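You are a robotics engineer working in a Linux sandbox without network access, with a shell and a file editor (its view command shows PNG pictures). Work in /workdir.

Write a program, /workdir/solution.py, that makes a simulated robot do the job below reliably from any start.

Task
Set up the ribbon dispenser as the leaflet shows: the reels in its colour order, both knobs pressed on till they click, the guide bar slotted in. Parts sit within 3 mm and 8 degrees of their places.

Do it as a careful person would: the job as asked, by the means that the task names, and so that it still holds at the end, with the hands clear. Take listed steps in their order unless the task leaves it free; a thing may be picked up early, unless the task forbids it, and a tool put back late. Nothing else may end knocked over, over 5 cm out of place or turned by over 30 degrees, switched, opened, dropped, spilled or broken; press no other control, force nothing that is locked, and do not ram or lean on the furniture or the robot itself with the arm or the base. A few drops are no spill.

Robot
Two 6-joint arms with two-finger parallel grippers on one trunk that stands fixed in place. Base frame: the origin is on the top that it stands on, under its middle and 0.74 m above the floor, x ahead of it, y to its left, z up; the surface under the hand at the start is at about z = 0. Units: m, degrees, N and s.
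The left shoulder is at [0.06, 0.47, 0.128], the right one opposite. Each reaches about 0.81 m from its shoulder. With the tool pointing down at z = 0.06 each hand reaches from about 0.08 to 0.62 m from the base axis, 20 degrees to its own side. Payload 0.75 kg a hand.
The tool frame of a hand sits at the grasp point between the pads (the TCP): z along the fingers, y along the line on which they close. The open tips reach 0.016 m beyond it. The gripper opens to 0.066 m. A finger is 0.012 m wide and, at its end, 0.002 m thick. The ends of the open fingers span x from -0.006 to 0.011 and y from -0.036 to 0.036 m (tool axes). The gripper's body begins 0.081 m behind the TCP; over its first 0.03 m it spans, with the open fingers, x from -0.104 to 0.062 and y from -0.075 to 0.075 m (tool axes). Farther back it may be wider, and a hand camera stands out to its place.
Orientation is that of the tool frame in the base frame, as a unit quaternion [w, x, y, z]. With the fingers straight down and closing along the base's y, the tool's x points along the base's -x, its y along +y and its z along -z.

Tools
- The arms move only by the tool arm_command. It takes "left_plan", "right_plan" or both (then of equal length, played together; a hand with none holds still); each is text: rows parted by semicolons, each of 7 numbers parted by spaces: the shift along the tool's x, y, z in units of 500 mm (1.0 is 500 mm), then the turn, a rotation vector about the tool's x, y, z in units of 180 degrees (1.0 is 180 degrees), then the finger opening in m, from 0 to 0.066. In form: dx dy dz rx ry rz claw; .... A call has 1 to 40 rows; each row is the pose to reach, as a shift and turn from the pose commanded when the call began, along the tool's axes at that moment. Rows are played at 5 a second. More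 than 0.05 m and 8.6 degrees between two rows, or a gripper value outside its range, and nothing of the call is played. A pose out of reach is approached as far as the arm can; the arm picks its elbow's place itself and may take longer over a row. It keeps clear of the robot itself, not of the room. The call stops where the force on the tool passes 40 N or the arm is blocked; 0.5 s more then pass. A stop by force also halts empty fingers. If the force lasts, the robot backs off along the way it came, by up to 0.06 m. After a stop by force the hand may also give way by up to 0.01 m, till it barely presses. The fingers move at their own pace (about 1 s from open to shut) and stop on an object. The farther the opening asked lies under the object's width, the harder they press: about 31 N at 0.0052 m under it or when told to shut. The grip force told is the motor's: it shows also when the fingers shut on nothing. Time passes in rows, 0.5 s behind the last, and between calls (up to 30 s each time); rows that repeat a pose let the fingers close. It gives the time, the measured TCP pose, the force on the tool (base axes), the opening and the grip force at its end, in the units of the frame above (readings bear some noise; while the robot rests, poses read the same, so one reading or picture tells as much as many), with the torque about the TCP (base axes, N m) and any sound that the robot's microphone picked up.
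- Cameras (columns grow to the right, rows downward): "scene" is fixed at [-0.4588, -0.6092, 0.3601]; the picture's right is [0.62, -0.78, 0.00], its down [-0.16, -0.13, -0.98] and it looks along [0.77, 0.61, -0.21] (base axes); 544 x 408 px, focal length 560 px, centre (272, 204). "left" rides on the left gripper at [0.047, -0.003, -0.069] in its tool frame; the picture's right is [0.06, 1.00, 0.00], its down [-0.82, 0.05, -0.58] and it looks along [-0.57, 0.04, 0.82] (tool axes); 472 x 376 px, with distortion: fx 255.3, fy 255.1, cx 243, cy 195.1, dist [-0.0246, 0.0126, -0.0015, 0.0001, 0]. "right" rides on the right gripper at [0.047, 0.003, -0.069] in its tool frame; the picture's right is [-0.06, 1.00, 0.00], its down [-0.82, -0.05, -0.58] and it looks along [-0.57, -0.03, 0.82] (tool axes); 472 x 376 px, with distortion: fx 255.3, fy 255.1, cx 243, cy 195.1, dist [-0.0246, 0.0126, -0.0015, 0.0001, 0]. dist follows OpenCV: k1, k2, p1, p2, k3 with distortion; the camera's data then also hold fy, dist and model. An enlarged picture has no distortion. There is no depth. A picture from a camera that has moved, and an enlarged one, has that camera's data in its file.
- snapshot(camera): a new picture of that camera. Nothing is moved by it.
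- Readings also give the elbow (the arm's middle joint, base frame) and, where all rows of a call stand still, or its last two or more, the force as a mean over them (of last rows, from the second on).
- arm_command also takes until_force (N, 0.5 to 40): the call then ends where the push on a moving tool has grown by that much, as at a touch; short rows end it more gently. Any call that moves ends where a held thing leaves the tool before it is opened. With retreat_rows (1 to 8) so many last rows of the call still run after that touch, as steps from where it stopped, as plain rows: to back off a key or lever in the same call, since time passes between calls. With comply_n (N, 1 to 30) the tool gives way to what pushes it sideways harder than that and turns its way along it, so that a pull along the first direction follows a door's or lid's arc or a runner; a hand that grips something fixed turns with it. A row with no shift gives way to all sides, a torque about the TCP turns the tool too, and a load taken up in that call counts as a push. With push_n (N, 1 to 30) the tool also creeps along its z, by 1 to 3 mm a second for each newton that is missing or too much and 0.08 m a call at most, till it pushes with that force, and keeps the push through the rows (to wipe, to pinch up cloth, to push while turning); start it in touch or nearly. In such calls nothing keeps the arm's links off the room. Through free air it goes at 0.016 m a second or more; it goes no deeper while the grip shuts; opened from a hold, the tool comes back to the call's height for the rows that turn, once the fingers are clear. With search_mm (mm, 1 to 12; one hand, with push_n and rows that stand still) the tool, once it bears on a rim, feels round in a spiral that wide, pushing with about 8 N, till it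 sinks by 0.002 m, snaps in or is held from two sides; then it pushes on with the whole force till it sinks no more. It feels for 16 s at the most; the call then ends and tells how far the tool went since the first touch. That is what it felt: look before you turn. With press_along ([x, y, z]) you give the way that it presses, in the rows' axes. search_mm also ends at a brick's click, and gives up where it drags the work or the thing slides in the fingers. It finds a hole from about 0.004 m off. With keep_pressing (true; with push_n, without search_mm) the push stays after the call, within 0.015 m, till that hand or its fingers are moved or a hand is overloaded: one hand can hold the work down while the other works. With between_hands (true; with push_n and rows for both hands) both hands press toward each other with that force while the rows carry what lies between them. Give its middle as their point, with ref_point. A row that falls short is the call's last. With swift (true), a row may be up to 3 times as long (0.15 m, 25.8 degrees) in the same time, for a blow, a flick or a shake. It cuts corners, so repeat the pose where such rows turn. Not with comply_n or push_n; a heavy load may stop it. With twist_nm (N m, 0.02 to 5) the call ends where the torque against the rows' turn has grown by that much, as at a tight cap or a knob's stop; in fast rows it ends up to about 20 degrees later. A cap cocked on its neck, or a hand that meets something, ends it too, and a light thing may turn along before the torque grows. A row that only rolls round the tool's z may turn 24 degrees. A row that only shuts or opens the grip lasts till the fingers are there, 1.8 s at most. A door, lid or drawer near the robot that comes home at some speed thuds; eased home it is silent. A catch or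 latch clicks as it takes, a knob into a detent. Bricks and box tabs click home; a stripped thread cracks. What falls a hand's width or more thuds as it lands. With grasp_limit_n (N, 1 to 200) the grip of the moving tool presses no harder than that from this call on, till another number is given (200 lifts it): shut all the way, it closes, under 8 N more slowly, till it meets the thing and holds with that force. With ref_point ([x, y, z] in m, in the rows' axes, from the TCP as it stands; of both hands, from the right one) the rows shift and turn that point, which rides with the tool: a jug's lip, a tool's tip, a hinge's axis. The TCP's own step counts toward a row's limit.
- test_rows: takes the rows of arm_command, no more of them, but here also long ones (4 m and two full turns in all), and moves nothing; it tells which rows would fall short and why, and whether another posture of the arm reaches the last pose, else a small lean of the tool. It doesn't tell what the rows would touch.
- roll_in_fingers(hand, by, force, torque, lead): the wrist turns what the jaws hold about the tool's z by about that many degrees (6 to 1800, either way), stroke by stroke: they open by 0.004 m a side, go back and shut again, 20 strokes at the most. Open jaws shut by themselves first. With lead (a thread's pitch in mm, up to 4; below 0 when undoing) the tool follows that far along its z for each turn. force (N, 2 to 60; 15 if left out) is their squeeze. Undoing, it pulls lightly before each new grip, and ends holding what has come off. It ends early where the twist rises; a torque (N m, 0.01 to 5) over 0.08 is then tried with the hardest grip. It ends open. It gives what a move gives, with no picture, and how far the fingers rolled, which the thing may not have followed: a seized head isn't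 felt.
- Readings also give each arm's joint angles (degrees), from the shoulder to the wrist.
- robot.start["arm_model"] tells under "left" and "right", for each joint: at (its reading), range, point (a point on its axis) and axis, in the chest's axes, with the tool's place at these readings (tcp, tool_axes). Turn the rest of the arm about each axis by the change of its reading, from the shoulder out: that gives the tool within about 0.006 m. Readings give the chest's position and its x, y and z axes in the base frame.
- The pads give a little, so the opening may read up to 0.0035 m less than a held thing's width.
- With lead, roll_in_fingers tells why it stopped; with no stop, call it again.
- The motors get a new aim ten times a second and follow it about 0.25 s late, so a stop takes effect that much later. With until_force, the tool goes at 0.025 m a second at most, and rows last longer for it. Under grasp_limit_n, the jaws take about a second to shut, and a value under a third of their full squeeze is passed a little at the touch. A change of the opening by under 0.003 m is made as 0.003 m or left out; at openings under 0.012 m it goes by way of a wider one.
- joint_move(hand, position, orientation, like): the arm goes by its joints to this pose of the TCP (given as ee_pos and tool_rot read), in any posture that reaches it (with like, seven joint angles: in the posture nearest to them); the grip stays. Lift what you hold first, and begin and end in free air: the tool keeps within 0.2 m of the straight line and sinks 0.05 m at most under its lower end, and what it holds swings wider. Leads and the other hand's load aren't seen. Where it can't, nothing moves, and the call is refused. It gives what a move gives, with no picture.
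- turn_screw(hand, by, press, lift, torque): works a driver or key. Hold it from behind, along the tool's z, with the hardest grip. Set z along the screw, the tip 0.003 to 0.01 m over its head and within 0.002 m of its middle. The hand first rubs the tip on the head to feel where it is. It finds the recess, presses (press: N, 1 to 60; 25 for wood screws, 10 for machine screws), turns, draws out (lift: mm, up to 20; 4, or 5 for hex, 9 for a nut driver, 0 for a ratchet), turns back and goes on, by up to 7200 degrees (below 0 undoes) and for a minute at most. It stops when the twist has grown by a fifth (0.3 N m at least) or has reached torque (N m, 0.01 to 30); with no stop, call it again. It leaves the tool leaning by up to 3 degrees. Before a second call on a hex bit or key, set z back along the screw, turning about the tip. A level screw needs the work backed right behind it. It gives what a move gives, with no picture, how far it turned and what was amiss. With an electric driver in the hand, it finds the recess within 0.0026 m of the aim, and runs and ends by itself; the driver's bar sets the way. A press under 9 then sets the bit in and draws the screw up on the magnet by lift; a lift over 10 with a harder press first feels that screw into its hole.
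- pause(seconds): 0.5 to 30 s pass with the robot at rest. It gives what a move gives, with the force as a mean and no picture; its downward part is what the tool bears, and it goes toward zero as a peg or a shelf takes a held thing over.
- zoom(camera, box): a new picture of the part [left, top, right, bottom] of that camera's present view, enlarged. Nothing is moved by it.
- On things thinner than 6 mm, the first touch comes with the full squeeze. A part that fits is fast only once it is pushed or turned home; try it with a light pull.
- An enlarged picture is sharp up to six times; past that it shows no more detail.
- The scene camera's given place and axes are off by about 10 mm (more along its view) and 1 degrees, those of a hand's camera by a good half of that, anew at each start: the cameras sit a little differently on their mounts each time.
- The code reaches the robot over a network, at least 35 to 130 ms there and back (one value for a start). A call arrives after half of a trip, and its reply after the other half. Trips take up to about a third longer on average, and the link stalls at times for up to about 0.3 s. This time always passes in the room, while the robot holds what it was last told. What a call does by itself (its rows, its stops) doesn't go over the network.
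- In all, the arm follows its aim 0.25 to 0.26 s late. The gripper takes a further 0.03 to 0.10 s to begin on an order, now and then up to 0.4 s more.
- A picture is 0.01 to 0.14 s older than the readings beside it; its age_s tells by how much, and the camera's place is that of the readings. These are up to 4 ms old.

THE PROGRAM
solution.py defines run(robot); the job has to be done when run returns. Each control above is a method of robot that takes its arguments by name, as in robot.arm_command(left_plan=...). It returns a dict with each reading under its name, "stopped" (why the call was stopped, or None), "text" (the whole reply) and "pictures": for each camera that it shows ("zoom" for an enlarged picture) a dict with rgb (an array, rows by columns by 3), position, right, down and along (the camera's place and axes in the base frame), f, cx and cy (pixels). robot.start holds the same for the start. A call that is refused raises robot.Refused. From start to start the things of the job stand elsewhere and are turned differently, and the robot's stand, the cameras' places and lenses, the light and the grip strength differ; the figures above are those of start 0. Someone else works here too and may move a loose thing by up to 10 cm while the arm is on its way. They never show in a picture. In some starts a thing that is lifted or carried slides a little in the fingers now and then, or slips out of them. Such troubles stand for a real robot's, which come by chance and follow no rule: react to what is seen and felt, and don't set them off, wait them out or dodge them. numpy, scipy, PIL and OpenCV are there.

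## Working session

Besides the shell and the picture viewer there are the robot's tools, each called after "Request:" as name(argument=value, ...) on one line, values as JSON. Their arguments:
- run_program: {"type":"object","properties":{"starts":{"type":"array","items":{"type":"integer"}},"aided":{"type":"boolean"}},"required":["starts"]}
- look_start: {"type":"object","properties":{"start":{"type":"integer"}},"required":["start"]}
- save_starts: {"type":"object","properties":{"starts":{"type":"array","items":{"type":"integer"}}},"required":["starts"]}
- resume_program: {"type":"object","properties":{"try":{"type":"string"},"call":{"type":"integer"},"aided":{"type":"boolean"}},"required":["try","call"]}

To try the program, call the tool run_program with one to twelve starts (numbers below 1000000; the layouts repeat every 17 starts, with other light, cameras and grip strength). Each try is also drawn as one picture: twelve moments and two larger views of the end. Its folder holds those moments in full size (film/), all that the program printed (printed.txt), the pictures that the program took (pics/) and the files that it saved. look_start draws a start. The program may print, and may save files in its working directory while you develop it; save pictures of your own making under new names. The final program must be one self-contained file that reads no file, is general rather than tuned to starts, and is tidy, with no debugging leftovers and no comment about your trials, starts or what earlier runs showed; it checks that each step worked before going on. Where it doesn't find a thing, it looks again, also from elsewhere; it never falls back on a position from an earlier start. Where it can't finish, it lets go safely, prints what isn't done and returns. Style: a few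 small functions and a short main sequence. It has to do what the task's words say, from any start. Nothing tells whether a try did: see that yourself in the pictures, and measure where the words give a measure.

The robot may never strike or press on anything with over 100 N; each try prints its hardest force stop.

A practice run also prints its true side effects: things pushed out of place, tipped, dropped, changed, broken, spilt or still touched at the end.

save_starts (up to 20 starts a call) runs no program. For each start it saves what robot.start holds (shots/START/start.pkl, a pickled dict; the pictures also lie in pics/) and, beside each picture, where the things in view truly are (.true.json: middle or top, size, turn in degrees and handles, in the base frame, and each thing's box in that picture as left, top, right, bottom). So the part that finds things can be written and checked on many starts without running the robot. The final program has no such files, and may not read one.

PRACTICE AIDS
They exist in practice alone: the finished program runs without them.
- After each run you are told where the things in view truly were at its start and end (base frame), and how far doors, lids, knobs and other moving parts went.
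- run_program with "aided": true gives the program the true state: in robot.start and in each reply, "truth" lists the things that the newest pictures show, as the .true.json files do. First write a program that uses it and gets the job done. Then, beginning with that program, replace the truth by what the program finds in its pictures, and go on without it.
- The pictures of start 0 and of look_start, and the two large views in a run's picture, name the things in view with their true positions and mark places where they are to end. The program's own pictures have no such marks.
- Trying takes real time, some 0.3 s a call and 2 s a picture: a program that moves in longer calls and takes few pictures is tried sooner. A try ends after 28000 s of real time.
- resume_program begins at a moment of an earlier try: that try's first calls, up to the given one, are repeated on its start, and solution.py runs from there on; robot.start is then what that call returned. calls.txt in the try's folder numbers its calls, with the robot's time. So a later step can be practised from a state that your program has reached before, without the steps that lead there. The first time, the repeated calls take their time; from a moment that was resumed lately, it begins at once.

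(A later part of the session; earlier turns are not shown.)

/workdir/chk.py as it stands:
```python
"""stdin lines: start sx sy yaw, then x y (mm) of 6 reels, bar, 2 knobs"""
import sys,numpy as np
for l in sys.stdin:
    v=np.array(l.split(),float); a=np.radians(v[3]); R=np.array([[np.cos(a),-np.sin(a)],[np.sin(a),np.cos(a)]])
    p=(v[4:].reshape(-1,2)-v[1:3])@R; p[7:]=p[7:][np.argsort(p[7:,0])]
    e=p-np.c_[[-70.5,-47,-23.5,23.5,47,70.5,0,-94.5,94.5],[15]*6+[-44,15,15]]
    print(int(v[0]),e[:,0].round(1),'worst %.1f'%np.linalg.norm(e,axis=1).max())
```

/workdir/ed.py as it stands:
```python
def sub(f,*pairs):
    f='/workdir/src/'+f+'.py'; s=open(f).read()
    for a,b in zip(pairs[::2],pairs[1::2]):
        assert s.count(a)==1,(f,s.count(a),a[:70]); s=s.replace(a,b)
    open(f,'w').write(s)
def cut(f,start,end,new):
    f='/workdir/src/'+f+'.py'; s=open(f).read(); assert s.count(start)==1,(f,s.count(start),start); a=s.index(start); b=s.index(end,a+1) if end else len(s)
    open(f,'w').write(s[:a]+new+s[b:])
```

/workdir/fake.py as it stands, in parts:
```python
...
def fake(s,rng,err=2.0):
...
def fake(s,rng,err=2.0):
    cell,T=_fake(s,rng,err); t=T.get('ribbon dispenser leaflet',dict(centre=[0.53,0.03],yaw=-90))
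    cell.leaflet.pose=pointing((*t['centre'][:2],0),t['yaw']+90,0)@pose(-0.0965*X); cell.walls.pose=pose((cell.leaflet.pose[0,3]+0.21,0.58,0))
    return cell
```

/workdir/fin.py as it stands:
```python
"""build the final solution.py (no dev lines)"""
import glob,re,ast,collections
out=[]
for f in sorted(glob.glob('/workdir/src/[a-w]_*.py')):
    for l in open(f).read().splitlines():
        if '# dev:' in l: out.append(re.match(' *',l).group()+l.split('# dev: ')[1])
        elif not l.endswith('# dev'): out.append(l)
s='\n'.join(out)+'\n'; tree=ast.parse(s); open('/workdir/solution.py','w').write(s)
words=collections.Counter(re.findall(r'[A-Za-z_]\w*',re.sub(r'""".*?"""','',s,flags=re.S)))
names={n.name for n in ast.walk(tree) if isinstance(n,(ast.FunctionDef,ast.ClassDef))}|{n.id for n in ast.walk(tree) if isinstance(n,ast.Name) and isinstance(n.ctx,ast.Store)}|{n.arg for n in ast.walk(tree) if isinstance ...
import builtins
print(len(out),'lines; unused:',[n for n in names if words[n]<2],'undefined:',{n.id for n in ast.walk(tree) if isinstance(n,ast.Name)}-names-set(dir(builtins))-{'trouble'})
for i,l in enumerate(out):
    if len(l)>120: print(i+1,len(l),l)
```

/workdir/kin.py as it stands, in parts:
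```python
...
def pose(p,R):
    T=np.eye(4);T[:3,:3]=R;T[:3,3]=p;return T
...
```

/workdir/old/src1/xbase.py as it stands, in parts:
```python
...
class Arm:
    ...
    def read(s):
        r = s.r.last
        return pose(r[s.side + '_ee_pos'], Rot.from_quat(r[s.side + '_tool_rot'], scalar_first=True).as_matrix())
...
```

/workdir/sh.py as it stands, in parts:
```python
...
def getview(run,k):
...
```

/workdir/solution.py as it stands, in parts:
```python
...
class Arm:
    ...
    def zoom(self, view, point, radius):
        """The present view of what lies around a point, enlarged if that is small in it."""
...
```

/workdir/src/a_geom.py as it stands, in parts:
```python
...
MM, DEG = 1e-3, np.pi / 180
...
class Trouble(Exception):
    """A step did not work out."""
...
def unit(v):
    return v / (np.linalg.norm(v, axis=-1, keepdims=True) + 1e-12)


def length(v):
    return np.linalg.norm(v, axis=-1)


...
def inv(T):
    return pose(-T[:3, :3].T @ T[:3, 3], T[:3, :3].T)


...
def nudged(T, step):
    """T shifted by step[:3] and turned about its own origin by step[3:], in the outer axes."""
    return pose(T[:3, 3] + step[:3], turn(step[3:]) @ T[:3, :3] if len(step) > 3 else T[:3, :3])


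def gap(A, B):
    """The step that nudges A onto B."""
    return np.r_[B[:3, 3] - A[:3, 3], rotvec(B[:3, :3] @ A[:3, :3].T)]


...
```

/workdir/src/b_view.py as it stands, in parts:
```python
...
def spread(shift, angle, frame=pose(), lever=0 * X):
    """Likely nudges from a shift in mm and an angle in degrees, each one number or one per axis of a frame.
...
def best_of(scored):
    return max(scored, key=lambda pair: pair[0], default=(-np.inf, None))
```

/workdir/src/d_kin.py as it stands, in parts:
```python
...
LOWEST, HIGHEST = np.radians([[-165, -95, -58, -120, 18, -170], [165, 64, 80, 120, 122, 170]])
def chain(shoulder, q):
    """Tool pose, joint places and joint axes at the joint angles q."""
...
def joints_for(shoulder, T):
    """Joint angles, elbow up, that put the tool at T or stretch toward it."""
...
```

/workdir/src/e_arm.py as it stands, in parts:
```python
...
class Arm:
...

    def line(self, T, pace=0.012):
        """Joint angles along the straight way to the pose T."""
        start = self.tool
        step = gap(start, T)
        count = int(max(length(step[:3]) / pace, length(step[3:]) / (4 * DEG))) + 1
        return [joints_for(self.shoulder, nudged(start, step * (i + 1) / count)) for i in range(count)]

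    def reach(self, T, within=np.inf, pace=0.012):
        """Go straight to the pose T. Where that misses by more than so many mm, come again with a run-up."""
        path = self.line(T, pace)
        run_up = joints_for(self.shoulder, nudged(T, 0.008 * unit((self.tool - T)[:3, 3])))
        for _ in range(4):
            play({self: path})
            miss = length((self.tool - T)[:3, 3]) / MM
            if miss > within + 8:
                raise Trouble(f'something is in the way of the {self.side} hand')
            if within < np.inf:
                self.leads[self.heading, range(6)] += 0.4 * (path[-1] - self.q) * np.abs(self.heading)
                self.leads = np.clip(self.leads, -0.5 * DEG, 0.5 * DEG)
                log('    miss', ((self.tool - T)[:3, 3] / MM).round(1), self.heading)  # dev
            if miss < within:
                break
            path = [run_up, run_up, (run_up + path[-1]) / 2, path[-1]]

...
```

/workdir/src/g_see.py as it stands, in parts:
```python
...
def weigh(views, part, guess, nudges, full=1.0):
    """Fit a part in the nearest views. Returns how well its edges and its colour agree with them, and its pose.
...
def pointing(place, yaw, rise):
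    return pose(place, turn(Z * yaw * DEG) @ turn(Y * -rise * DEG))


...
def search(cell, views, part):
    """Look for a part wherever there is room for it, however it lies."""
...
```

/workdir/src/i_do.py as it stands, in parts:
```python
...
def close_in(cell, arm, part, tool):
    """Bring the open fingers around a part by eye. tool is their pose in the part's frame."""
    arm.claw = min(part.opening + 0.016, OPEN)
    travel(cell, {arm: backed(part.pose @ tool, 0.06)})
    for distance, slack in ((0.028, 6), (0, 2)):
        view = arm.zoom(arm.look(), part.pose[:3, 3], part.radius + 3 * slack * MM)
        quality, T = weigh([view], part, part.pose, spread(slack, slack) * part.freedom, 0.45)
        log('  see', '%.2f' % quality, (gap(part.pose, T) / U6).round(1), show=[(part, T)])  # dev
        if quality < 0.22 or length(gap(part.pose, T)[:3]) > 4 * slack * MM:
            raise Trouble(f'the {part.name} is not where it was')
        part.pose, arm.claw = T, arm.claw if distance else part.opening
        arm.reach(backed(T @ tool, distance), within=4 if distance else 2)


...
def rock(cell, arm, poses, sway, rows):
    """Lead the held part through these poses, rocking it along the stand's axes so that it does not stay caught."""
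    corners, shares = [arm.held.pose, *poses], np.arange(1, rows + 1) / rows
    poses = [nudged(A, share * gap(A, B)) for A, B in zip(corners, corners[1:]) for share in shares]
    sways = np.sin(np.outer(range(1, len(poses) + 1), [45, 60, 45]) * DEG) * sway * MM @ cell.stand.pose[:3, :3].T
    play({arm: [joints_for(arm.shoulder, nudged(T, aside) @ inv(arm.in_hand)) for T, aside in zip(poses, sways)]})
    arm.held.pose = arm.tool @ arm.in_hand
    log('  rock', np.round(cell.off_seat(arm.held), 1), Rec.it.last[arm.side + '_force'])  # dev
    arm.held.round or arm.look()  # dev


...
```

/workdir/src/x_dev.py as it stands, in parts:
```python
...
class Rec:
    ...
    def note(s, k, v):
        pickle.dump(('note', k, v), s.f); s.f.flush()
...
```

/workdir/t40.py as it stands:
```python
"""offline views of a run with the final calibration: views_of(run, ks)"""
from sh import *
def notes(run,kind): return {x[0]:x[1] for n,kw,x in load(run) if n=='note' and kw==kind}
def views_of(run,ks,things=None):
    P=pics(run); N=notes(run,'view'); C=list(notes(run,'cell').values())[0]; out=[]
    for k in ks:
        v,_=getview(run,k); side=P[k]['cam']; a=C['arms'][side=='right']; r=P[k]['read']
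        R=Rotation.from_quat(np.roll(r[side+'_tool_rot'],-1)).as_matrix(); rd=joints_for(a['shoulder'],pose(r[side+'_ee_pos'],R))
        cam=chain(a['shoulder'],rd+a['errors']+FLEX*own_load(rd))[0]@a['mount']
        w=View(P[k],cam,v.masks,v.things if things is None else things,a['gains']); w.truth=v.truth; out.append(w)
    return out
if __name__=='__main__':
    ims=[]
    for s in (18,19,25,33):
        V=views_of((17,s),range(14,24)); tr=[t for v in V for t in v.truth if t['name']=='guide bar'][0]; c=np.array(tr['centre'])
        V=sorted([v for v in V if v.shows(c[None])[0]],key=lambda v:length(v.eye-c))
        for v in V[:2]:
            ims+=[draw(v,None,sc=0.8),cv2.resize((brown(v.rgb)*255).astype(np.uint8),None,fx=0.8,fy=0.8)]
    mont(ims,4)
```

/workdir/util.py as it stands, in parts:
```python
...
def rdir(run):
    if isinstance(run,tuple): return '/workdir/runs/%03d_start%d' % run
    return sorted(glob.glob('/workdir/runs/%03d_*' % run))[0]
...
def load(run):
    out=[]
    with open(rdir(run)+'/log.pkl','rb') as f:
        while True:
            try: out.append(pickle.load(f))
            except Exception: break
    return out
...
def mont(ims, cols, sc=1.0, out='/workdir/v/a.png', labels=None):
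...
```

```bash
cd /workdir; python3 - <<'EOF' | head -40
import glob,re,numpy as np
A=[]
for f in sorted(glob.glob('/workdir/runs/0[23]*/log.txt')):
    name=''
    for l in open(f):
        if ' move ' in l: name=' '.join(l.split()[4:6])
        m=re.search(r'  see (\S+) \[(.*)\]',l)
        if m:
            v=np.array(m.group(2).split(),float); A.append((np.linalg.norm(v[3:]),f.split('/')[-2],name,m.group(1),v))
a=np.array([x[0] for x in A]); print(len(a),np.percentile(a,[50,90,99,99.7]).round(1))
for x in sorted(A,key=lambda x:-x[0])[:16]: print('%.1f'%x[0],*x[1:])
EOF
cat > t89.py <<'EOF'
"""tilt of reels from the zoomed locate view, from bad guesses"""
from t40 import *
import re
rng=np.random.default_rng(0)
def err(T,R): return np.degrees(np.arccos(min(abs(T[:3,0]@R[:3,0]),1)))
for run in ((35,168),(31,154),(31,18),(31,33)):
    lines=open(rdir(run)+'/log.txt').read().splitlines(); S=notes(run,'show')
    for i,l in enumerate(lines):
        if ' move ' in l and 'reel' in l:
            k=int(l.split()[2][1:]); name=' '.join(l.split()[4:6]); sees=[int(x.split()[2][1:]) for x in lines[i:i+8] if '  see ' in x]
            if len(sees)<2: continue
            R=S[sees[1]][0][1]; v,_=getview(run,k); part=[t for t in v.things if t.name==name][0]; old=[];new=[]
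            for j in range(8):
                d=rng.normal(size=3); d=unit(np.cross(d,R[:3,0])); g=nudged(R,np.r_[rng.normal(size=3)*0.002,d*(0,0,15,15,25,25,30,30)[j]*DEG])
                q,T=weigh([v],part,g,spread((6,6,5),4),0.75); old.append(err(T,R) if q>0.35 else -err(g,R)); T=T if q>0.35 else g
                q,T=best_of(weigh([v],part,G,spread(4,10),0.75) for G in (T,pointing(T[:3,3],0,90))); new.append(err(T,R))
            print(run,name[:6],'rise %2.0f'%np.degrees(np.arcsin(abs(R[2,0]))),np.round(old).astype(int),np.round(new).astype(int),flush=True)
EOF
timeout 500 python3 t89.py 2>&1 | head -50
```

```text
1094 [0.2 1.2 6.2 7.3]
15.9 035_start168 yellow reel 0.72 [ -0.6  -1.6   2.2 -14.4   6.8   0. ]
10.8 020_start39 knob left 0.55 [ 1.8  1.3 -3.4  4.5 -9.7 -1.7]
8.1 031_start18 purple reel 0.89 [ 0.5  0.6 -0.6  3.5 -7.3  0.8]
7.3 020_start55 purple reel 0.77 [-0.9 -0.1  0.1 -0.4  7.3 -0.1]
7.2 022_start69 pink reel 0.00 [-2.7 -2.5  4.7 -4.2 -5.9 -0. ]
7.1 031_start18 purple reel 0.70 [-0.9 -0.2 -0.5 -3.7  6.  -1.1]
7.1 020_start58 guide bar 0.70 [ 4.   3.   0.  -0.1 -0.   7.1]
7.1 024_start88 knob right 0.40 [-0.7 -0.6 -2.5  0.   7.1  0. ]
7.1 024_start88 knob right 0.66 [ 0.9  0.2  2.7 -0.  -7.1 -0. ]
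6.8 020_start58 guide bar 0.71 [ 4.7  4.1  0.  -0.1 -0.1  6.8]
6.4 020_start55 purple reel 0.89 [ 0.2  0.7 -0.5 -1.2 -6.3 -0.1]
6.1 031_start33 knob left 0.61 [-0.7 -0.  -2.4  6.1 -0.3 -0.6]
6.0 022_start72 green reel 0.86 [ 0.3 -0.1 -0.3 -3.2 -5.1  0. ]
5.8 024_start88 knob left 0.54 [-0.3  0.9 -2.1  5.8 -0.3 -0.7]
5.3 031_start33 knob left 0.63 [ 0.6 -0.8  2.7 -5.2  0.3  1. ]
5.2 024_start88 knob left 0.62 [ 0.3 -0.6  1.8 -5.1  0.2  1.1]
(35, 168) green  rise  0 [  0   0   0   0   2 -25 -30 -30] [0 0 0 0 0 5 1 0]
(35, 168) blue r rise  0 [  0   0   0   0 -25 -25 -30 -30] [0 0 0 0 0 0 4 0]
(35, 168) yellow rise 84 [  0   0 -15 -15 -25 -25 -30 -30] [ 4  5  4 13  4  4 14  4]
(31, 154) green  rise  0 [  0   0 -15   0 -25 -25 -30 -30] [ 0  0 22  0  7 30  0  0]
(31, 154) blue r rise  0 [  0   0   0   0 -25   2 -30 -30] [ 0  0  0  0 31  0 30 38]
(31, 154) yellow rise  0 [  0   0 -15 -15 -25 -25 -30 -30] [ 0  0  0  0  2  0 13  9]
(31, 154) pink r rise 90 [ 1  0 15  0 20 10 20 16] [1 0 1 1 1 1 1 1]
(31, 154) red re rise  0 [  0   0   2   0 -25 -25 -30 -30] [ 0  0  0  0 19  1  9 84]
(31, 154) purple rise 67 [ 1  1  1 18 19 18 18 19] [ 1  1  1 18 18 18 18 18]
(31, 154) purple rise 90 [  2   2   1   2  16  16  20 -30] [2 2 2 2 2 2 2 2]
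(31, 154) purple rise  0 [  0   0   4   0   0 -25 -30 -30] [0 0 0 0 0 1 1 7]
(31, 18) green  rise  1 [  0   0   0   0 -25 -25 -30 -30] [ 0  0  0  0 26 27  6  5]
(31, 18) blue r rise  0 [  0   0   0 -15 -25 -25 -30 -30] [ 0  0  0 24  1 31 38 23]
(31, 18) yellow rise  0 [  0   0   1   0 -25 -25 -30 -30] [ 0  0  0  0  6  1 26  1]
(31, 18) pink r rise 89 [  2   2  19   1 -25 -25 -30 -30] [2 2 2 2 2 2 2 2]
(31, 18) red re rise  1 [  0   0   0   0 -25 -25 -30 -30] [ 0  0  0  0  1 89  3 35]
(31, 18) purple rise 66 [  1   1   1   1  20  20  13 -30] [ 1  1  1  1 18 19 20 15]
(31, 18) purple rise 90 [  1   2  18   1  15 -25 -30 -30] [2 2 2 2 2 2 2 2]
(31, 18) purple rise  0 [  1   1   1   1 -25 -25 -30 -30] [ 1  1  1  1  3  1 26 15]
(31, 33) green  rise 74 [ 1  1 11 11 13  2 12  8] [ 8  8  9  9  9  9 12 11]
(31, 33) green  rise 90 [  2   2  16   2 -25   1  21 -30] [0 2 2 2 0 2 0 0]
(31, 33) green  rise  0 [  0   0   0   1   0   1 -30 -30] [ 0  0  0  0  0  0 32  9]
(31, 33) blue r rise  0 [  0   0   0   0 -25 -25 -30 -30] [ 0  0  0  0  2  6 78  1]
(31, 33) yellow rise 67 [  1   1  14   9 -25  15  15  15] [ 1  1 13 14 14 14 14 14]
(31, 33) yellow rise  0 [  0   0   0   0 -25 -25 -30 -30] [0 0 0 0 0 5 8 1]
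(31, 33) pink r rise  0 [  0   0   0   0 -25   5 -30 -30] [0 0 0 0 4 0 1 1]
(31, 33) red re rise 90 [  2   2   1   1 -25   2 -30  20] [2 2 2 2 2 2 2 2]
(31, 33) red re rise  0 [  0   0   0   0 -25 -25 -30 -30] [ 0  0  0  0 31  0  7  0]
(31, 33) purple rise  0 [  0   0   0   0   0   2 -30 -30] [ 0  0  0  0  0  0 13 43]
```

```bash
cd /workdir && cat > e16.py <<'EOF'
from ed import *
sub('e_arm',
'''    def line(self, T, pace=0.012):
''','''    def joints_at(self, T):
        """Joint angles for the pose T, with the tool leant about its tip where the joints' limits demand it."""
        axis = unit(np.cross(Z, T[:3, 3] - self.shoulder))
        for lean in sorted(np.arange(-10, 10, 0.5), key=abs):
            q = joints_for(self.shoulder, nudged(T, np.r_[0 * X, axis * lean * DEG]))
            q = np.clip(q - self.errors, LOWEST - 1.5 * DEG, HIGHEST + 1.5 * DEG) + self.errors
            if length((chain(self.shoulder, q)[0] - T)[:3, 3]) < MM:
                return q
        raise Trouble(f'the {self.side} hand cannot reach there')

    def line(self, T, pace=0.012):
''',
'''[joints_for(self.shoulder, nudged(start, step * (i + 1) / count)) for''','''[self.joints_at(nudged(start, step * (i + 1) / count)) for''',
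'''run_up = joints_for(self.shoulder, nudged(''','''run_up = self.joints_at(nudged(''')
sub('i_do',
'''[joints_for(arm.shoulder, nudged(T, aside) @ inv(arm.in_hand)) for''','''[arm.joints_at(nudged(T, aside) @ inv(arm.in_hand)) for''',
'''        if quality < 0.22 or length(gap(part.pose, T)[:3]) > 4 * slack * MM:
            raise Trouble(f'the {part.name} is not where it was')
        part.pose, arm.claw = T, arm.claw if distance else part.opening
''','''        shift, angle = length(gap(part.pose, T).reshape(2, 3))
        if quality < 0.22 or shift > 4 * slack * MM:
            raise Trouble(f'the {part.name} is not where it was')
        part.pose, arm.claw = T, arm.claw if distance else part.opening
        if angle > 12 * DEG:
            raise Trouble(f'the {part.name} lies at another angle than it seemed to')
''')
EOF
python3 e16.py && python3 fin.py && cat > t90.py <<'EOF'
from fake import *
cell=fake(15,np.random.default_rng(0),0); arm=cell.arms[1]
z=unit(np.array([-0.0457,-0.1528,-0.9872])); y=unit(np.cross(z,np.cross([-0.9552,0.296,0],z))); T=pose((0.371,-0.064,0.048),np.c_[np.cross(y,z),y,z])
axis=unit(np.cross(Z,T[:3,3]-arm.shoulder))
for lean in (0,10,14,16,20,24,28):
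    try:
        q=arm.joints_at(nudged(T,np.r_[0*X,axis*lean*DEG])); C=chain(arm.shoulder,q)[0]
        print(lean,(q/DEG).round(),C[:3,3].round(4),'tilt %.0f'%np.degrees(np.arccos(-C[2,2])))
    except Trouble as e: print(lean,e)
for run in ((31,154),(31,18),(31,33)):
    out=[]
    for i,(n,kw,r) in enumerate(x for x in load(run) if x[0]!='note'):
        for arm in cell.arms:
            if n=='arm_command' and arm.side+'_plan' in kw:
                arm.note(r); s=np.minimum(arm.read-LOWEST,HIGHEST-arm.read)/DEG
                if s.min()<0.5: out.append((i,int(s.argmin()),round(float(s.min()),1),round(r[arm.side+'_ee_pos'][2],2)))
    print(run,out)
EOF
python3 t90.py 2>&1 | cut -c1-400 | head -20
```

```text
1639 lines; unused: [] undefined: set()
0 [ 54.  43. -31.  -3.  87. -19.] [ 0.371 -0.064  0.048] tilt 9
10 [ 54.  53. -49.  -3. 104. -20.] [ 0.371 -0.064  0.048] tilt 19
14 [ 54.  59. -60.  -3. 113. -20.] [ 0.371 -0.064  0.048] tilt 23
16 [ 54.  59. -60.  -3. 113. -20.] [ 0.371 -0.064  0.048] tilt 23
20 [ 54.  59. -60.  -3. 113. -20.] [ 0.371 -0.064  0.048] tilt 23
24 [ 54.  59. -60.  -3. 113. -20.] [ 0.371 -0.064  0.048] tilt 23
28 the right hand cannot reach there
(31, 154) [(34, 4, 0.5, 0.31)]
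(31, 18) [(85, 4, 0.2, 0.31)]
(31, 33) [(35, 4, -0.9, 0.31), (35, 4, -0.4, 0.31)]
```

```bash
cd /workdir && python3 fin.py && rm -rf old/src_036 && cp -r src old/src_036 && cp solution.py old/solution_036.py
```

```text
1639 lines; unused: [] undefined: set()
```

Request:
run_program(starts=[172,173,174,175,176,180,181,184,185,186,187,188])

```text
start 172: the program ran to its end; ended at 584 s after 506 calls; force stops 0; side effects: none; picture: runs/036_start172/film.png
truly, at the start (base frame, m): dispenser stand middle [0.286, 0.023, 0.051], turned -46.0 degrees; ribbon reel middle [0.311, -0.328, 0.042], turned -62.0 degrees; ribbon reel middle [0.452, 0.208, 0.011], turned 149.0 degrees; ribbon reel middle [0.314, -0.569, 0.027], turned 172.0 degrees; ribbon reel middle [0.416, 0.379, 0.042], turned 180.0 degrees; ribbon reel middle [0.424, -0.288, 0.042], turned 34.0 degrees; guide bar middle [0.249, -0.258, 0.028], turned -92.0 degrees; end knob middle [0.286, 0.238, 0.029], turned -1.0 degrees; end knob middle [0.307, -0.19, 0.029], turned 177.0 degrees; reel board middle [0.312, 0.307, 0.01], turned -91.0 degrees; reel and bar board middle [0.329, -0.261, 0.013], turned -92.0 degrees
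truly, at the end (base frame, m): dispenser stand middle [0.286, 0.022, 0.051], turned -47.0 degrees; ribbon reel middle [0.248, 0.084, 0.083], turned -47.0 degrees; ribbon reel middle [0.264, 0.067, 0.083], turned -46.0 degrees; ribbon reel middle [0.281, 0.05, 0.083], turned -47.0 degrees; ribbon reel middle [0.312, 0.017, 0.083], turned -47.0 degrees; ribbon reel middle [0.329, -0.001, 0.083], turned -47.0 degrees; ribbon reel middle [0.345, -0.018, 0.083], turned -47.0 degrees; guide bar middle [0.254, -0.007, 0.045], turned -46.0 degrees; end knob middle [0.232, 0.101, 0.084], turned -137.0 degrees; end knob middle [0.362, -0.036, 0.084], turned -137.0 degrees; reel and bar board middle [0.326, -0.261, 0.013], turned -92.0 degrees; reel board middle [0.312, 0.307, 0.01], turned -91.0 degrees
The dispenser is set up.

start 173: the program ran to its end; ended at 799 s after 611 calls; force stops 0; side effects: none; picture: runs/036_start173/film.png
truly, at the start (base frame, m): dispenser stand middle [0.291, 0.003, 0.051], turned 170.0 degrees; ribbon reel middle [0.414, 0.42, 0.011], turned 36.0 degrees; ribbon reel middle [0.477, -0.413, 0.042], turned 32.0 degrees; ribbon reel middle [0.349, 0.343, 0.042], turned -12.0 degrees; ribbon reel middle [0.373, -0.345, 0.042], turned -179.0 degrees; ribbon reel middle [0.459, 0.243, 0.042], turned 39.0 degrees; ribbon reel middle [0.498, -0.208, 0.024], turned 45.0 degrees; guide bar middle [0.29, -0.306, 0.028], turned -86.0 degrees; end knob middle [0.338, 0.182, 0.029], turned -2.0 degrees; end knob middle [0.34, -0.232, 0.029], turned -176.0 degrees; reel board middle [0.365, 0.251, 0.01], turned -92.0 degrees; reel and bar board middle [0.37, -0.3, 0.013], turned -86.0 degrees; ribbon dispenser leaflet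 middle [0.613, 0.011, 0.133], turned -92.0 degrees
truly, at the end (base frame, m): dispenser stand middle [0.291, 0.003, 0.051], turned 170.0 degrees; ribbon reel middle [0.358, -0.024, 0.083], turned 170.0 degrees; ribbon reel middle [0.334, -0.02, 0.083], turned -10.0 degrees; ribbon reel middle [0.311, -0.016, 0.083], turned -10.0 degrees; ribbon reel middle [0.266, -0.008, 0.083], turned 170.0 degrees; ribbon reel middle [0.242, -0.003, 0.083], turned 170.0 degrees; ribbon reel middle [0.218, 0.001, 0.083], turned 170.0 degrees; guide bar middle [0.298, 0.046, 0.045], turned -10.0 degrees; end knob middle [0.195, 0.005, 0.084], turned 80.0 degrees; end knob middle [0.381, -0.028, 0.084], turned 80.0 degrees; reel board middle [0.363, 0.251, 0.01], turned -92.0 degrees; reel and bar board middle [0.368, -0.3, 0.013], turned -85.0 degrees
The dispenser is set up.

start 174: the program ran to its end; ended at 764 s after 581 calls; force stops 0; side effects: none; picture: runs/036_start174/film.png
truly, at the start (base frame, m): dispenser stand middle [0.288, 0.023, 0.051], turned 111.0 degrees; ribbon reel middle [0.282, 0.433, 0.042], turned 133.0 degrees; ribbon reel middle [0.383, -0.326, 0.042], turned 96.0 degrees; ribbon reel middle [0.451, 0.228, 0.011], turned -44.0 degrees; ribbon reel middle [0.462, -0.243, 0.011], turned -48.0 degrees; ribbon reel middle [0.468, 0.375, 0.011], turned 141.0 degrees; ribbon reel middle [0.445, -0.192, 0.011], turned 85.0 degrees; guide bar middle [0.223, -0.283, 0.028], turned -94.0 degrees; end knob middle [0.284, 0.261, 0.029], turned -5.0 degrees; end knob middle [0.283, -0.218, 0.029], turned 176.0 degrees; reel and bar board middle [0.302, -0.289, 0.013], turned -94.0 degrees; ribbon dispenser leaflet middle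 [0.571, 0.031, 0.133], turned -91.0 degrees; reel board middle [0.314, 0.328, 0.01], turned -95.0 degrees
truly, at the end (base frame, m): dispenser stand middle [0.288, 0.022, 0.051], turned 111.0 degrees; ribbon reel middle [0.298, -0.048, 0.083], turned 111.0 degrees; ribbon reel middle [0.29, -0.026, 0.083], turned 111.0 degrees; ribbon reel middle [0.282, -0.004, 0.083], turned 110.0 degrees; ribbon reel middle [0.266, 0.038, 0.083], turned 111.0 degrees; ribbon reel middle [0.258, 0.06, 0.083], turned 111.0 degrees; ribbon reel middle [0.249, 0.083, 0.083], turned 111.0 degrees; guide bar middle [0.329, 0.038, 0.045], turned -69.0 degrees; end knob middle [0.24, 0.106, 0.084], turned -159.0 degrees; end knob middle [0.307, -0.071, 0.084], turned 21.0 degrees; reel board middle [0.314, 0.328, 0.01], turned -95.0 degrees; reel and bar board middle [0.301, -0.289, 0.013], turned -94.0 degrees
The dispenser is set up.

start 175: the program ran to its end; ended at 561 s after 443 calls; force stops 0; side effects: none; picture: runs/036_start175/film.png
truly, at the start (base frame, m): dispenser stand middle [0.253, -0.005, 0.051], turned 26.0 degrees; ribbon reel middle [0.383, 0.297, 0.044], turned 27.0 degrees; ribbon reel middle [0.4, -0.284, 0.042], turned -1.0 degrees; ribbon reel middle [0.295, 0.395, 0.042], turned -124.0 degrees; ribbon reel middle [0.349, -0.401, 0.042], turned 88.0 degrees; ribbon reel middle [0.418, 0.224, 0.042], turned 159.0 degrees; ribbon reel middle [0.317, -0.314, 0.042], turned -178.0 degrees; guide bar middle [0.227, -0.288, 0.028], turned -92.0 degrees; end knob middle [0.307, 0.23, 0.029], turned -5.0 degrees; end knob middle [0.284, -0.22, 0.029], turned 178.0 degrees; reel and bar board middle [0.307, -0.291, 0.013],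 turned -92.0 degrees; reel board middle [0.337, 0.297, 0.01], turned -95.0 degrees; ribbon dispenser leaflet middle [0.58, 0.0, 0.133], turned -90.0 degrees
truly, at the end (base frame, m): dispenser stand middle [0.253, -0.005, 0.051], turned 26.0 degrees; ribbon reel middle [0.183, -0.022, 0.083], turned -154.0 degrees; ribbon reel middle [0.204, -0.012, 0.083], turned -154.0 degrees; ribbon reel middle [0.225, -0.002, 0.083], turned 26.0 degrees; ribbon reel middle [0.269, 0.019, 0.083], turned 26.0 degrees; ribbon reel middle [0.289, 0.029, 0.083], turned -154.0 degrees; ribbon reel middle [0.31, 0.039, 0.083], turned -154.0 degrees; guide bar middle [0.273, -0.044, 0.045], turned -154.0 degrees; end knob middle [0.332, 0.049, 0.084], turned 116.0 degrees; end knob middle [0.161, -0.033, 0.084], turned -64.0 degrees; reel and bar board middle [0.306, -0.291, 0.013], turned -92.0 degrees; reel board middle [0.337, 0.297, 0.01], turned -95.0 degrees
The dispenser is set up.

start 176: the program ran to its end; ended at 673 s after 506 calls; force stops 0; side effects: none; picture: runs/036_start176/film.png
truly, at the start (base frame, m): dispenser stand middle [0.303, 0.016, 0.051], turned 167.0 degrees; ribbon reel middle [0.325, 0.481, 0.042], turned -130.0 degrees; ribbon reel middle [0.472, -0.28, 0.042], turned -9.0 degrees; ribbon reel middle [0.332, 0.247, 0.042], turned -84.0 degrees; ribbon reel middle [0.356, -0.234, 0.042], turned 102.0 degrees; ribbon reel middle [0.427, 0.409, 0.042], turned -175.0 degrees; ribbon reel middle [0.367, -0.319, 0.042], turned 136.0 degrees; guide bar middle [0.298, -0.27, 0.028], turned -82.0 degrees; end knob middle [0.331, 0.286, 0.029], turned 4.0 degrees; end knob middle [0.344, -0.194, 0.029], turned -173.0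 degrees; reel and bar board middle [0.378, -0.26, 0.013], turned -82.0 degrees; ribbon dispenser leaflet middle [0.621, 0.02, 0.133], turned -90.0 degrees; reel board middle [0.351, 0.357, 0.01], turned -87.0 degrees
truly, at the end (base frame, m): dispenser stand middle [0.302, 0.016, 0.051], turned 167.0 degrees; ribbon reel middle [0.367, -0.015, 0.083], turned -13.0 degrees; ribbon reel middle [0.344, -0.009, 0.083], turned -13.0 degrees; ribbon reel middle [0.322, -0.004, 0.083], turned -13.0 degrees; ribbon reel middle [0.277, 0.007, 0.083], turned -13.0 degrees; ribbon reel middle [0.254, 0.012, 0.083], turned -13.0 degrees; ribbon reel middle [0.231, 0.018, 0.083], turned -13.0 degrees; guide bar middle [0.312, 0.059, 0.045], turned -13.0 degrees; end knob middle [0.207, 0.024, 0.084], turned -107.0 degrees; end knob middle [0.391, -0.02, 0.084], turned 77.0 degrees; reel board middle [0.351, 0.357, 0.01], turned -87.0 degrees; reel and bar board middle [0.378, -0.26, 0.013], turned -82.0 degrees
The dispenser is set up.

start 180: the program ran to its end; ended at 812 s after 593 calls; force stops 0; side effects: none; picture: runs/036_start180/film.png
truly, at the start (base frame, m): dispenser stand middle [0.277, 0.101, 0.051], turned 9.0 degrees; ribbon reel middle [0.296, 0.431, 0.042], turned 32.0 degrees; ribbon reel middle [0.313, -0.252, 0.042], turned 169.0 degrees; ribbon reel middle [0.397, 0.193, 0.023], turned -159.0 degrees; ribbon reel middle [0.413, -0.156, 0.042], turned -37.0 degrees; ribbon reel middle [0.395, 0.53, 0.011], turned -76.0 degrees; ribbon reel middle [0.439, -0.301, 0.042], turned -58.0 degrees; guide bar middle [0.238, -0.203, 0.028], turned -80.0 degrees; end knob middle [0.304, 0.28, 0.029], turned 5.0 degrees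; end knob middle [0.281, -0.125, 0.029], turned -170.0 degrees; reel and bar board middle [0.317, -0.19, 0.013], turned -80.0 degrees; ribbon dispenser leaflet middle [0.566, 0.038, 0.133], turned -89.0 degrees; reel board middle [0.322, 0.352, 0.01], turned -85.0 degrees
truly, at the end (base frame, m): dispenser stand middle [0.277, 0.102, 0.051], turned 10.0 degrees; ribbon reel middle [0.205, 0.105, 0.083], turned -170.0 degrees; ribbon reel middle [0.228, 0.109, 0.083], turned 10.0 degrees; ribbon reel middle [0.251, 0.113, 0.083], turned 10.0 degrees; ribbon reel middle [0.297, 0.121, 0.083], turned -170.0 degrees; ribbon reel middle [0.319, 0.124, 0.083], turned 10.0 degrees; ribbon reel middle [0.344, 0.129, 0.083], turned 10.0 degrees; guide bar middle [0.284, 0.059, 0.045], turned -171.0 degrees; end knob middle [0.367, 0.133, 0.084], turned 99.0 degrees; end knob middle [0.181, 0.101, 0.084], turned 100.0 degrees; reel board middle [0.321, 0.351, 0.01], turned -85.0 degrees; reel and bar board middle [0.316, -0.19, 0.013], turned -80.0 degrees
The dispenser is set up.

start 181: the program ran to its end; ended at 760 s after 571 calls; force stops 0; side effects: none; picture: runs/036_start181/film.png
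truly, at the start (base frame, m): dispenser stand middle [0.289, 0.059, 0.051], turned 47.0 degrees; ribbon reel middle [0.356, 0.443, 0.042], turned 46.0 degrees; ribbon reel middle [0.515, -0.35, 0.011], turned -88.0 degrees; ribbon reel middle [0.442, 0.49, 0.042], turned 148.0 degrees; ribbon reel middle [0.659, -0.213, 0.027], turned -87.0 degrees; ribbon reel middle [0.51, 0.205, 0.011], turned 138.0 degrees; ribbon reel middle [0.357, -0.321, 0.042], turned 145.0 degrees; guide bar middle [0.293, -0.254, 0.028], turned -92.0 degrees; end knob middle [0.333, 0.3, 0.029], turned 1.0 degrees; end knob middle [0.35, -0.186, 0.029], turned 178.0 degrees; reel and bar board middle [0.372, -0.257, 0.013], turned -92.0 degrees; ribbon dispenser leaflet middle [0.633, 0.086, 0.133], turned -90.0 degrees; reel board middle [0.357, 0.37, 0.01], turned -90.0 degrees
truly, at the end (base frame, m): dispenser stand middle [0.289, 0.057, 0.051], turned 46.0 degrees; ribbon reel middle [0.23, 0.018, 0.083], turned -134.0 degrees; ribbon reel middle [0.246, 0.034, 0.083], turned -134.0 degrees; ribbon reel middle [0.262, 0.05, 0.083], turned 46.0 degrees; ribbon reel middle [0.295, 0.084, 0.083], turned -134.0 degrees; ribbon reel middle [0.311, 0.1, 0.083], turned 46.0 degrees; ribbon reel middle [0.327, 0.117, 0.083], turned -134.0 degrees; guide bar middle [0.321, 0.027, 0.045], turned -134.0 degrees; end knob middle [0.345, 0.135, 0.084], turned 136.0 degrees; end knob middle [0.213, -0.001, 0.084], turned -44.0 degrees; reel board middle [0.357, 0.37, 0.01], turned -90.0 degrees; reel and bar board middle [0.372, -0.257, 0.013], turned -92.0 degrees
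Trying again: the knob is not where it was
The dispenser is set up.

start 184: the program ran to its end; ended at 619 s after 451 calls; force stops 0; side effects: none; picture: runs/036_start184/film.png
truly, at the start (base frame, m): dispenser stand middle [0.219, 0.066, 0.051], turned -69.0 degrees; ribbon reel middle [0.428, 0.478, 0.011], turned -40.0 degrees; ribbon reel middle [0.357, -0.354, 0.042], turned 100.0 degrees; ribbon reel middle [0.229, 0.468, 0.042], turned 152.0 degrees; ribbon reel middle [0.506, -0.29, 0.027], turned 92.0 degrees; ribbon reel middle [0.239, 0.241, 0.042], turned 97.0 degrees; ribbon reel middle [0.357, -0.123, 0.042], turned 23.0 degrees; guide bar middle [0.181, -0.239, 0.028], turned -92.0 degrees; end knob middle [0.239, -0.172, 0.029], turned 177.0 degrees; ribbon dispenser leaflet middle [0.512, 0.13, 0.133], turned -87.0 degrees; reel and bar board middle [0.261, -0.243, 0.013], turned -92.0 degrees; reel board middle [0.271, 0.355, 0.01], turned -92.0 degrees
truly, at the end (base frame, m): dispenser stand middle [0.22, 0.064, 0.051], turned -70.0 degrees; ribbon reel middle [0.209, 0.135, 0.083], turned 111.0 degrees; ribbon reel middle [0.217, 0.114, 0.083], turned 111.0 degrees; ribbon reel middle [0.225, 0.092, 0.083], turned 111.0 degrees; ribbon reel middle [0.242, 0.047, 0.083], turned 110.0 degrees; ribbon reel middle [0.25, 0.026, 0.083], turned 111.0 degrees; ribbon reel middle [0.258, 0.004, 0.083], turned -70.0 degrees; guide bar middle [0.178, 0.049, 0.045], turned -70.0 degrees; end knob middle [0.201, 0.158, 0.084], turned 21.0 degrees; end knob middle [0.267, -0.019, 0.084], turned -160.0 degrees; reel board middle [0.271, 0.355, 0.01], turned -92.0 degrees; reel and bar board middle [0.261, -0.243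, 0.013], turned -93.0 degrees; ribbon dispenser leaflet middle [0.512, 0.13, 0.133], turned -87.0 degrees
The dispenser is set up.

start 185: the program ran to its end; ended at 825 s after 707 calls; force stops 0; side effects: none; picture: runs/036_start185/film.png
truly, at the start (base frame, m): dispenser stand middle [0.257, 0.053, 0.051], turned -4.0 degrees; ribbon reel middle [0.392, 0.136, 0.011], turned -86.0 degrees; ribbon reel middle [0.395, -0.125, 0.011], turned -94.0 degrees; ribbon reel middle [0.428, 0.335, 0.042], turned -105.0 degrees; ribbon reel middle [0.589, -0.359, 0.027], turned 87.0 degrees; ribbon reel middle [0.3, 0.438, 0.042], turned 132.0 degrees; ribbon reel middle [0.367, -0.31, 0.043], turned -69.0 degrees; guide bar middle [0.244, -0.31, 0.028], turned -88.0 degrees; end knob middle [0.297, 0.237, 0.029], turned 1.0 degrees; end knob middle [0.296, -0.239, 0.029], turned -178.0 degrees; ribbon dispenser leaflet middle [0.572, -0.022, 0.133], turned -92.0 degrees; reel and bar board middle [0.324, -0.307, 0.013], turned -88.0 degrees; reel board middle [0.321, 0.307, 0.01], turned -89.0 degrees
truly, at the end (base frame, m): dispenser stand middle [0.255, 0.048, 0.051], turned -4.0 degrees; ribbon reel middle [0.187, 0.067, 0.083], turned -4.0 degrees; ribbon reel middle [0.21, 0.066, 0.083], turned -4.0 degrees; ribbon reel middle [0.234, 0.064, 0.083], turned -4.0 degrees; ribbon reel middle [0.279, 0.061, 0.083], turned -4.0 degrees; ribbon reel middle [0.304, 0.059, 0.083], turned 176.0 degrees; ribbon reel middle [0.327, 0.058, 0.083], turned 176.0 degrees; guide bar middle [0.253, 0.004, 0.045], turned 176.0 degrees; end knob middle [0.162, 0.069, 0.084], turned 86.0 degrees; end knob middle [0.351, 0.056, 0.084], turned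 86.0 degrees; reel board middle [0.319, 0.307, 0.01], turned -90.0 degrees; reel and bar board middle [0.32, -0.307, 0.013], turned -87.0 degrees
Trying again: the knob did not go onto the rod
The dispenser is set up.

start 186: the program ran to its end; ended at 757 s after 546 calls; force stops 0; side effects: none; picture: runs/036_start186/film.png
truly, at the start (base frame, m): dispenser stand middle [0.271, 0.043, 0.051], turned 8.0 degrees; ribbon reel middle [0.306, 0.525, 0.011], turned -131.0 degrees; ribbon reel middle [0.412, -0.157, 0.021], turned -157.0 degrees; ribbon reel middle [0.406, 0.222, 0.018], turned 171.0 degrees; ribbon reel middle [0.255, -0.317, 0.042], turned -153.0 degrees; ribbon reel middle [0.27, 0.423, 0.042], turned 85.0 degrees; ribbon reel middle [0.259, -0.097, 0.042], turned -1.0 degrees; guide bar middle [0.195, -0.22, 0.028], turned -90.0 degrees; end knob middle [0.247, 0.281, 0.029], turned -2.0 degrees; end knob middle [0.25, -0.151, 0.029], turned 180.0 degrees; reel and bar board middle [0.275, -0.22, 0.013], turned -90.0 degrees; ribbon dispenser leaflet middle [0.525, 0.065, 0.133], turned -90.0 degrees; reel board middle [0.274, 0.349, 0.01], turned -92.0 degrees
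truly, at the end (base frame, m): dispenser stand middle [0.271, 0.044, 0.051], turned 8.0 degrees; ribbon reel middle [0.199, 0.048, 0.083], turned 8.0 degrees; ribbon reel middle [0.222, 0.052, 0.083], turned 8.0 degrees; ribbon reel middle [0.246, 0.055, 0.083], turned 9.0 degrees; ribbon reel middle [0.293, 0.062, 0.083], turned -172.0 degrees; ribbon reel middle [0.315, 0.065, 0.083], turned 8.0 degrees; ribbon reel middle [0.338, 0.069, 0.083], turned 8.0 degrees; guide bar middle [0.277, 0.0, 0.045], turned -172.0 degrees; end knob middle [0.362, 0.072, 0.084], turned 98.0 degrees; end knob middle [0.175, 0.045, 0.084], turned 98.0 degrees; reel board middle [0.274, 0.349, 0.01], turned -93.0 degrees; reel and bar board middle [0.275, -0.22, 0.013], turned -90.0 degrees
The dispenser is set up.

start 187: the program ran to its end; ended at 704 s after 509 calls; force stops 0; side effects: none; picture: runs/036_start187/film.png
truly, at the start (base frame, m): dispenser stand middle [0.293, 0.051, 0.051], turned -88.0 degrees; ribbon reel middle [0.375, 0.476, 0.042], turned 132.0 degrees; ribbon reel middle [0.377, -0.143, 0.042], turned -49.0 degrees; ribbon reel middle [0.238, 0.474, 0.042], turned -138.0 degrees; ribbon reel middle [0.3, -0.414, 0.011], turned 129.0 degrees; ribbon reel middle [0.33, 0.387, 0.043], turned -107.0 degrees; ribbon reel middle [0.357, -0.264, 0.042], turned 176.0 degrees; guide bar middle [0.184, -0.219, 0.028], turned -95.0 degrees; end knob middle [0.257, 0.294, 0.029], turned -2.0 degrees; end knob middle [0.245, -0.155, 0.029], turned 175.0 degrees; ribbon dispenser leaflet middle [0.519, 0.061, 0.133], turned -91.0 degrees; reel and bar board middle [0.263, -0.226, 0.013], turned -95.0 degrees; reel board middle [0.285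, 0.362, 0.01], turned -93.0 degrees
truly, at the end (base frame, m): dispenser stand middle [0.293, 0.051, 0.051], turned -88.0 degrees; ribbon reel middle [0.306, 0.123, 0.083], turned -88.0 degrees; ribbon reel middle [0.306, 0.098, 0.083], turned -88.0 degrees; ribbon reel middle [0.307, 0.074, 0.083], turned 92.0 degrees; ribbon reel middle [0.309, 0.028, 0.083], turned 92.0 degrees; ribbon reel middle [0.31, 0.004, 0.083], turned 92.0 degrees; ribbon reel middle [0.311, -0.018, 0.083], turned -88.0 degrees; guide bar middle [0.249, 0.05, 0.045], turned -88.0 degrees; end knob middle [0.305, 0.146, 0.084], turned 2.0 degrees; end knob middle [0.312, -0.043, 0.084], turned 2.0 degrees; reel board middle [0.285, 0.362, 0.01], turned -93.0 degrees; reel and bar board middle [0.263, -0.226, 0.013], turned -95.0 degrees
The dispenser is set up.

start 188: the program ran to its end; ended at 724 s after 507 calls; force stops 0; side effects: none; picture: runs/036_start188/film.png
truly, at the start (base frame, m): dispenser stand middle [0.296, 0.065, 0.051], turned 174.0 degrees; ribbon reel middle [0.39, 0.402, 0.042], turned -51.0 degrees; ribbon reel middle [0.243, -0.304, 0.042], turned -34.0 degrees; ribbon reel middle [0.25, 0.406, 0.042], turned -180.0 degrees; ribbon reel middle [0.253, -0.137, 0.042], turned 65.0 degrees; ribbon reel middle [0.428, 0.295, 0.011], turned -115.0 degrees; ribbon reel middle [0.411, -0.146, 0.021], turned -170.0 degrees; guide bar middle [0.195, -0.27, 0.028], turned -90.0 degrees; end knob middle [0.24, 0.256, 0.029], turned -11.0 degrees; end knob middle [0.25, -0.201, 0.029], turned 180.0 degrees; reel and bar board middle [0.275, -0.27, 0.013], turned -90.0 degrees; ribbon dispenser leaflet middle [0.529, -0.006, 0.133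], turned -90.0 degrees; reel board middle [0.277, 0.32, 0.01], turned -101.0 degrees
truly, at the end (base frame, m): dispenser stand middle [0.296, 0.064, 0.051], turned 173.0 degrees; ribbon reel middle [0.363, 0.041, 0.083], turned -6.0 degrees; ribbon reel middle [0.34, 0.043, 0.083], turned -7.0 degrees; ribbon reel middle [0.318, 0.046, 0.083], turned 173.0 degrees; ribbon reel middle [0.271, 0.051, 0.083], turned -7.0 degrees; ribbon reel middle [0.247, 0.054, 0.083], turned -7.0 degrees; ribbon reel middle [0.224, 0.057, 0.083], turned 173.0 degrees; guide bar middle [0.301, 0.107, 0.045], turned -7.0 degrees; end knob middle [0.2, 0.06, 0.084], turned -97.0 degrees; end knob middle [0.388, 0.038, 0.084], turned 83.0 degrees; reel board middle [0.277, 0.32, 0.01], turned -101.0 degrees; reel and bar board middle [0.275, -0.27, 0.013], turned -90.0 degrees
The dispenser is set up.
```

```bash
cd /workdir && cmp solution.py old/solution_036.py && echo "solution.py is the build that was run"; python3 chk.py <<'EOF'
172 286 22 -47 248 84 264 67 281 50 312 17 329 -1 345 -18 254 -7 232 101 362 -36
173 291 3 170 358 -24 334 -20 311 -16 266 -8 242 -3 218 1 298 46 195 5 381 -28
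174 288 22 111 298 -48 290 -26 282 -4 266 38 258 60 249 83 329 38 240 106 307 -71
175 253 -5 26 183 -22 204 -12 225 -2 269 19 289 29 310 39 273 -44 332 49 161 -33
176 302 16 167 367 -15 344 -9 322 -4 277 7 254 12 231 18 312 59 207 24 391 -20
180 277 102 10 205 105 228 109 251 113 297 121 319 124 344 129 284 59 367 133 181 101
181 289 57 46 230 18 246 34 262 50 295 84 311 100 327 117 321 27 345 135 213 -1
184 220 64 -70 209 135 217 114 225 92 242 47 250 26 258 4 178 49 201 158 267 -19
185 255 48 -4 187 67 210 66 234 64 279 61 304 59 327 58 253 4 162 69 351 56
186 271 44 8 199 48 222 52 246 55 293 62 315 65 338 69 277 0 362 72 175 45
187 293 51 -88 306 123 306 98 307 74 309 28 310 4 311 -18 249 50 305 146 312 -43
188 296 64 173 363 41 340 43 318 46 271 51 247 54 224 57 301 107 200 60 388 38
EOF
python3 - <<'EOF'
from util import *
S=[172,173,174,175,176,180,181,184,185,186,187,188]
mont([cv2.resize(cv2.imread(sorted(glob.glob(rdir((36,s))+'/pics/*zoom.png'))[-1])[...,::-1],(280,280),interpolation=cv2.INTER_AREA) for s in S],4,labels=S)
EOF
for s in 181 185; do echo $s $(grep joint_move runs/036_start$s/calls.txt | cut -d' ' -f1); done
```

```text
solution.py is the build that was run
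172 [-0.8 -0.9 -0.4 -2.1 -0.9 -1.  -0.6 -0.1 -0.2] worst 2.2
173 [-0.2  0.7  0.5 -0.8  0.2  1.   0.6  0.5  0.4] worst 1.1
174 [ 1.6  1.5  1.4 -0.7 -0.8  0.4  0.2  0.9  1.1] worst 1.7
175 [ 0.1 -0.1 -0.4  1.4  0.3  0.   0.9 -0.5  0.2] worst 1.5
176 [ 0.2  0.5 -0.5 -1.2 -1.1 -0.9 -0.1 -0.3 -0.1] worst 1.4
180 [ 0.1 -0.  -0.2 -0.5 -1.8  0.2 -0.6 -0.2 -0.5] worst 1.9
181 [ 1.5  0.6 -0.3  0.1 -0.8 -0.9  0.6 -0.   0.5] worst 1.5
184 [ 0.  -1.  -1.1 -0.  -1.  -1.1 -0.3 -0.3 -0.4] worst 1.3
185 [ 1.3  0.9  1.4 -0.5  1.1  0.6  1.1  0.3  0.7] worst 1.6
186 [-0.2 -0.4  0.3  0.8 -0.5 -0.7 -0.2 -0.4 -0.5] worst 1.0
187 [-1.   0.5  1.   0.   0.6 -0.9 -0.5 -0.   0.1] worst 1.1
188 [ 1.2  0.8 -0.5 -0.3  0.4  0.1  0.3  0.   0.3] worst 1.2
181 3 5 20 414 417 569 570
185 3 5 32 573 575 704 706
```

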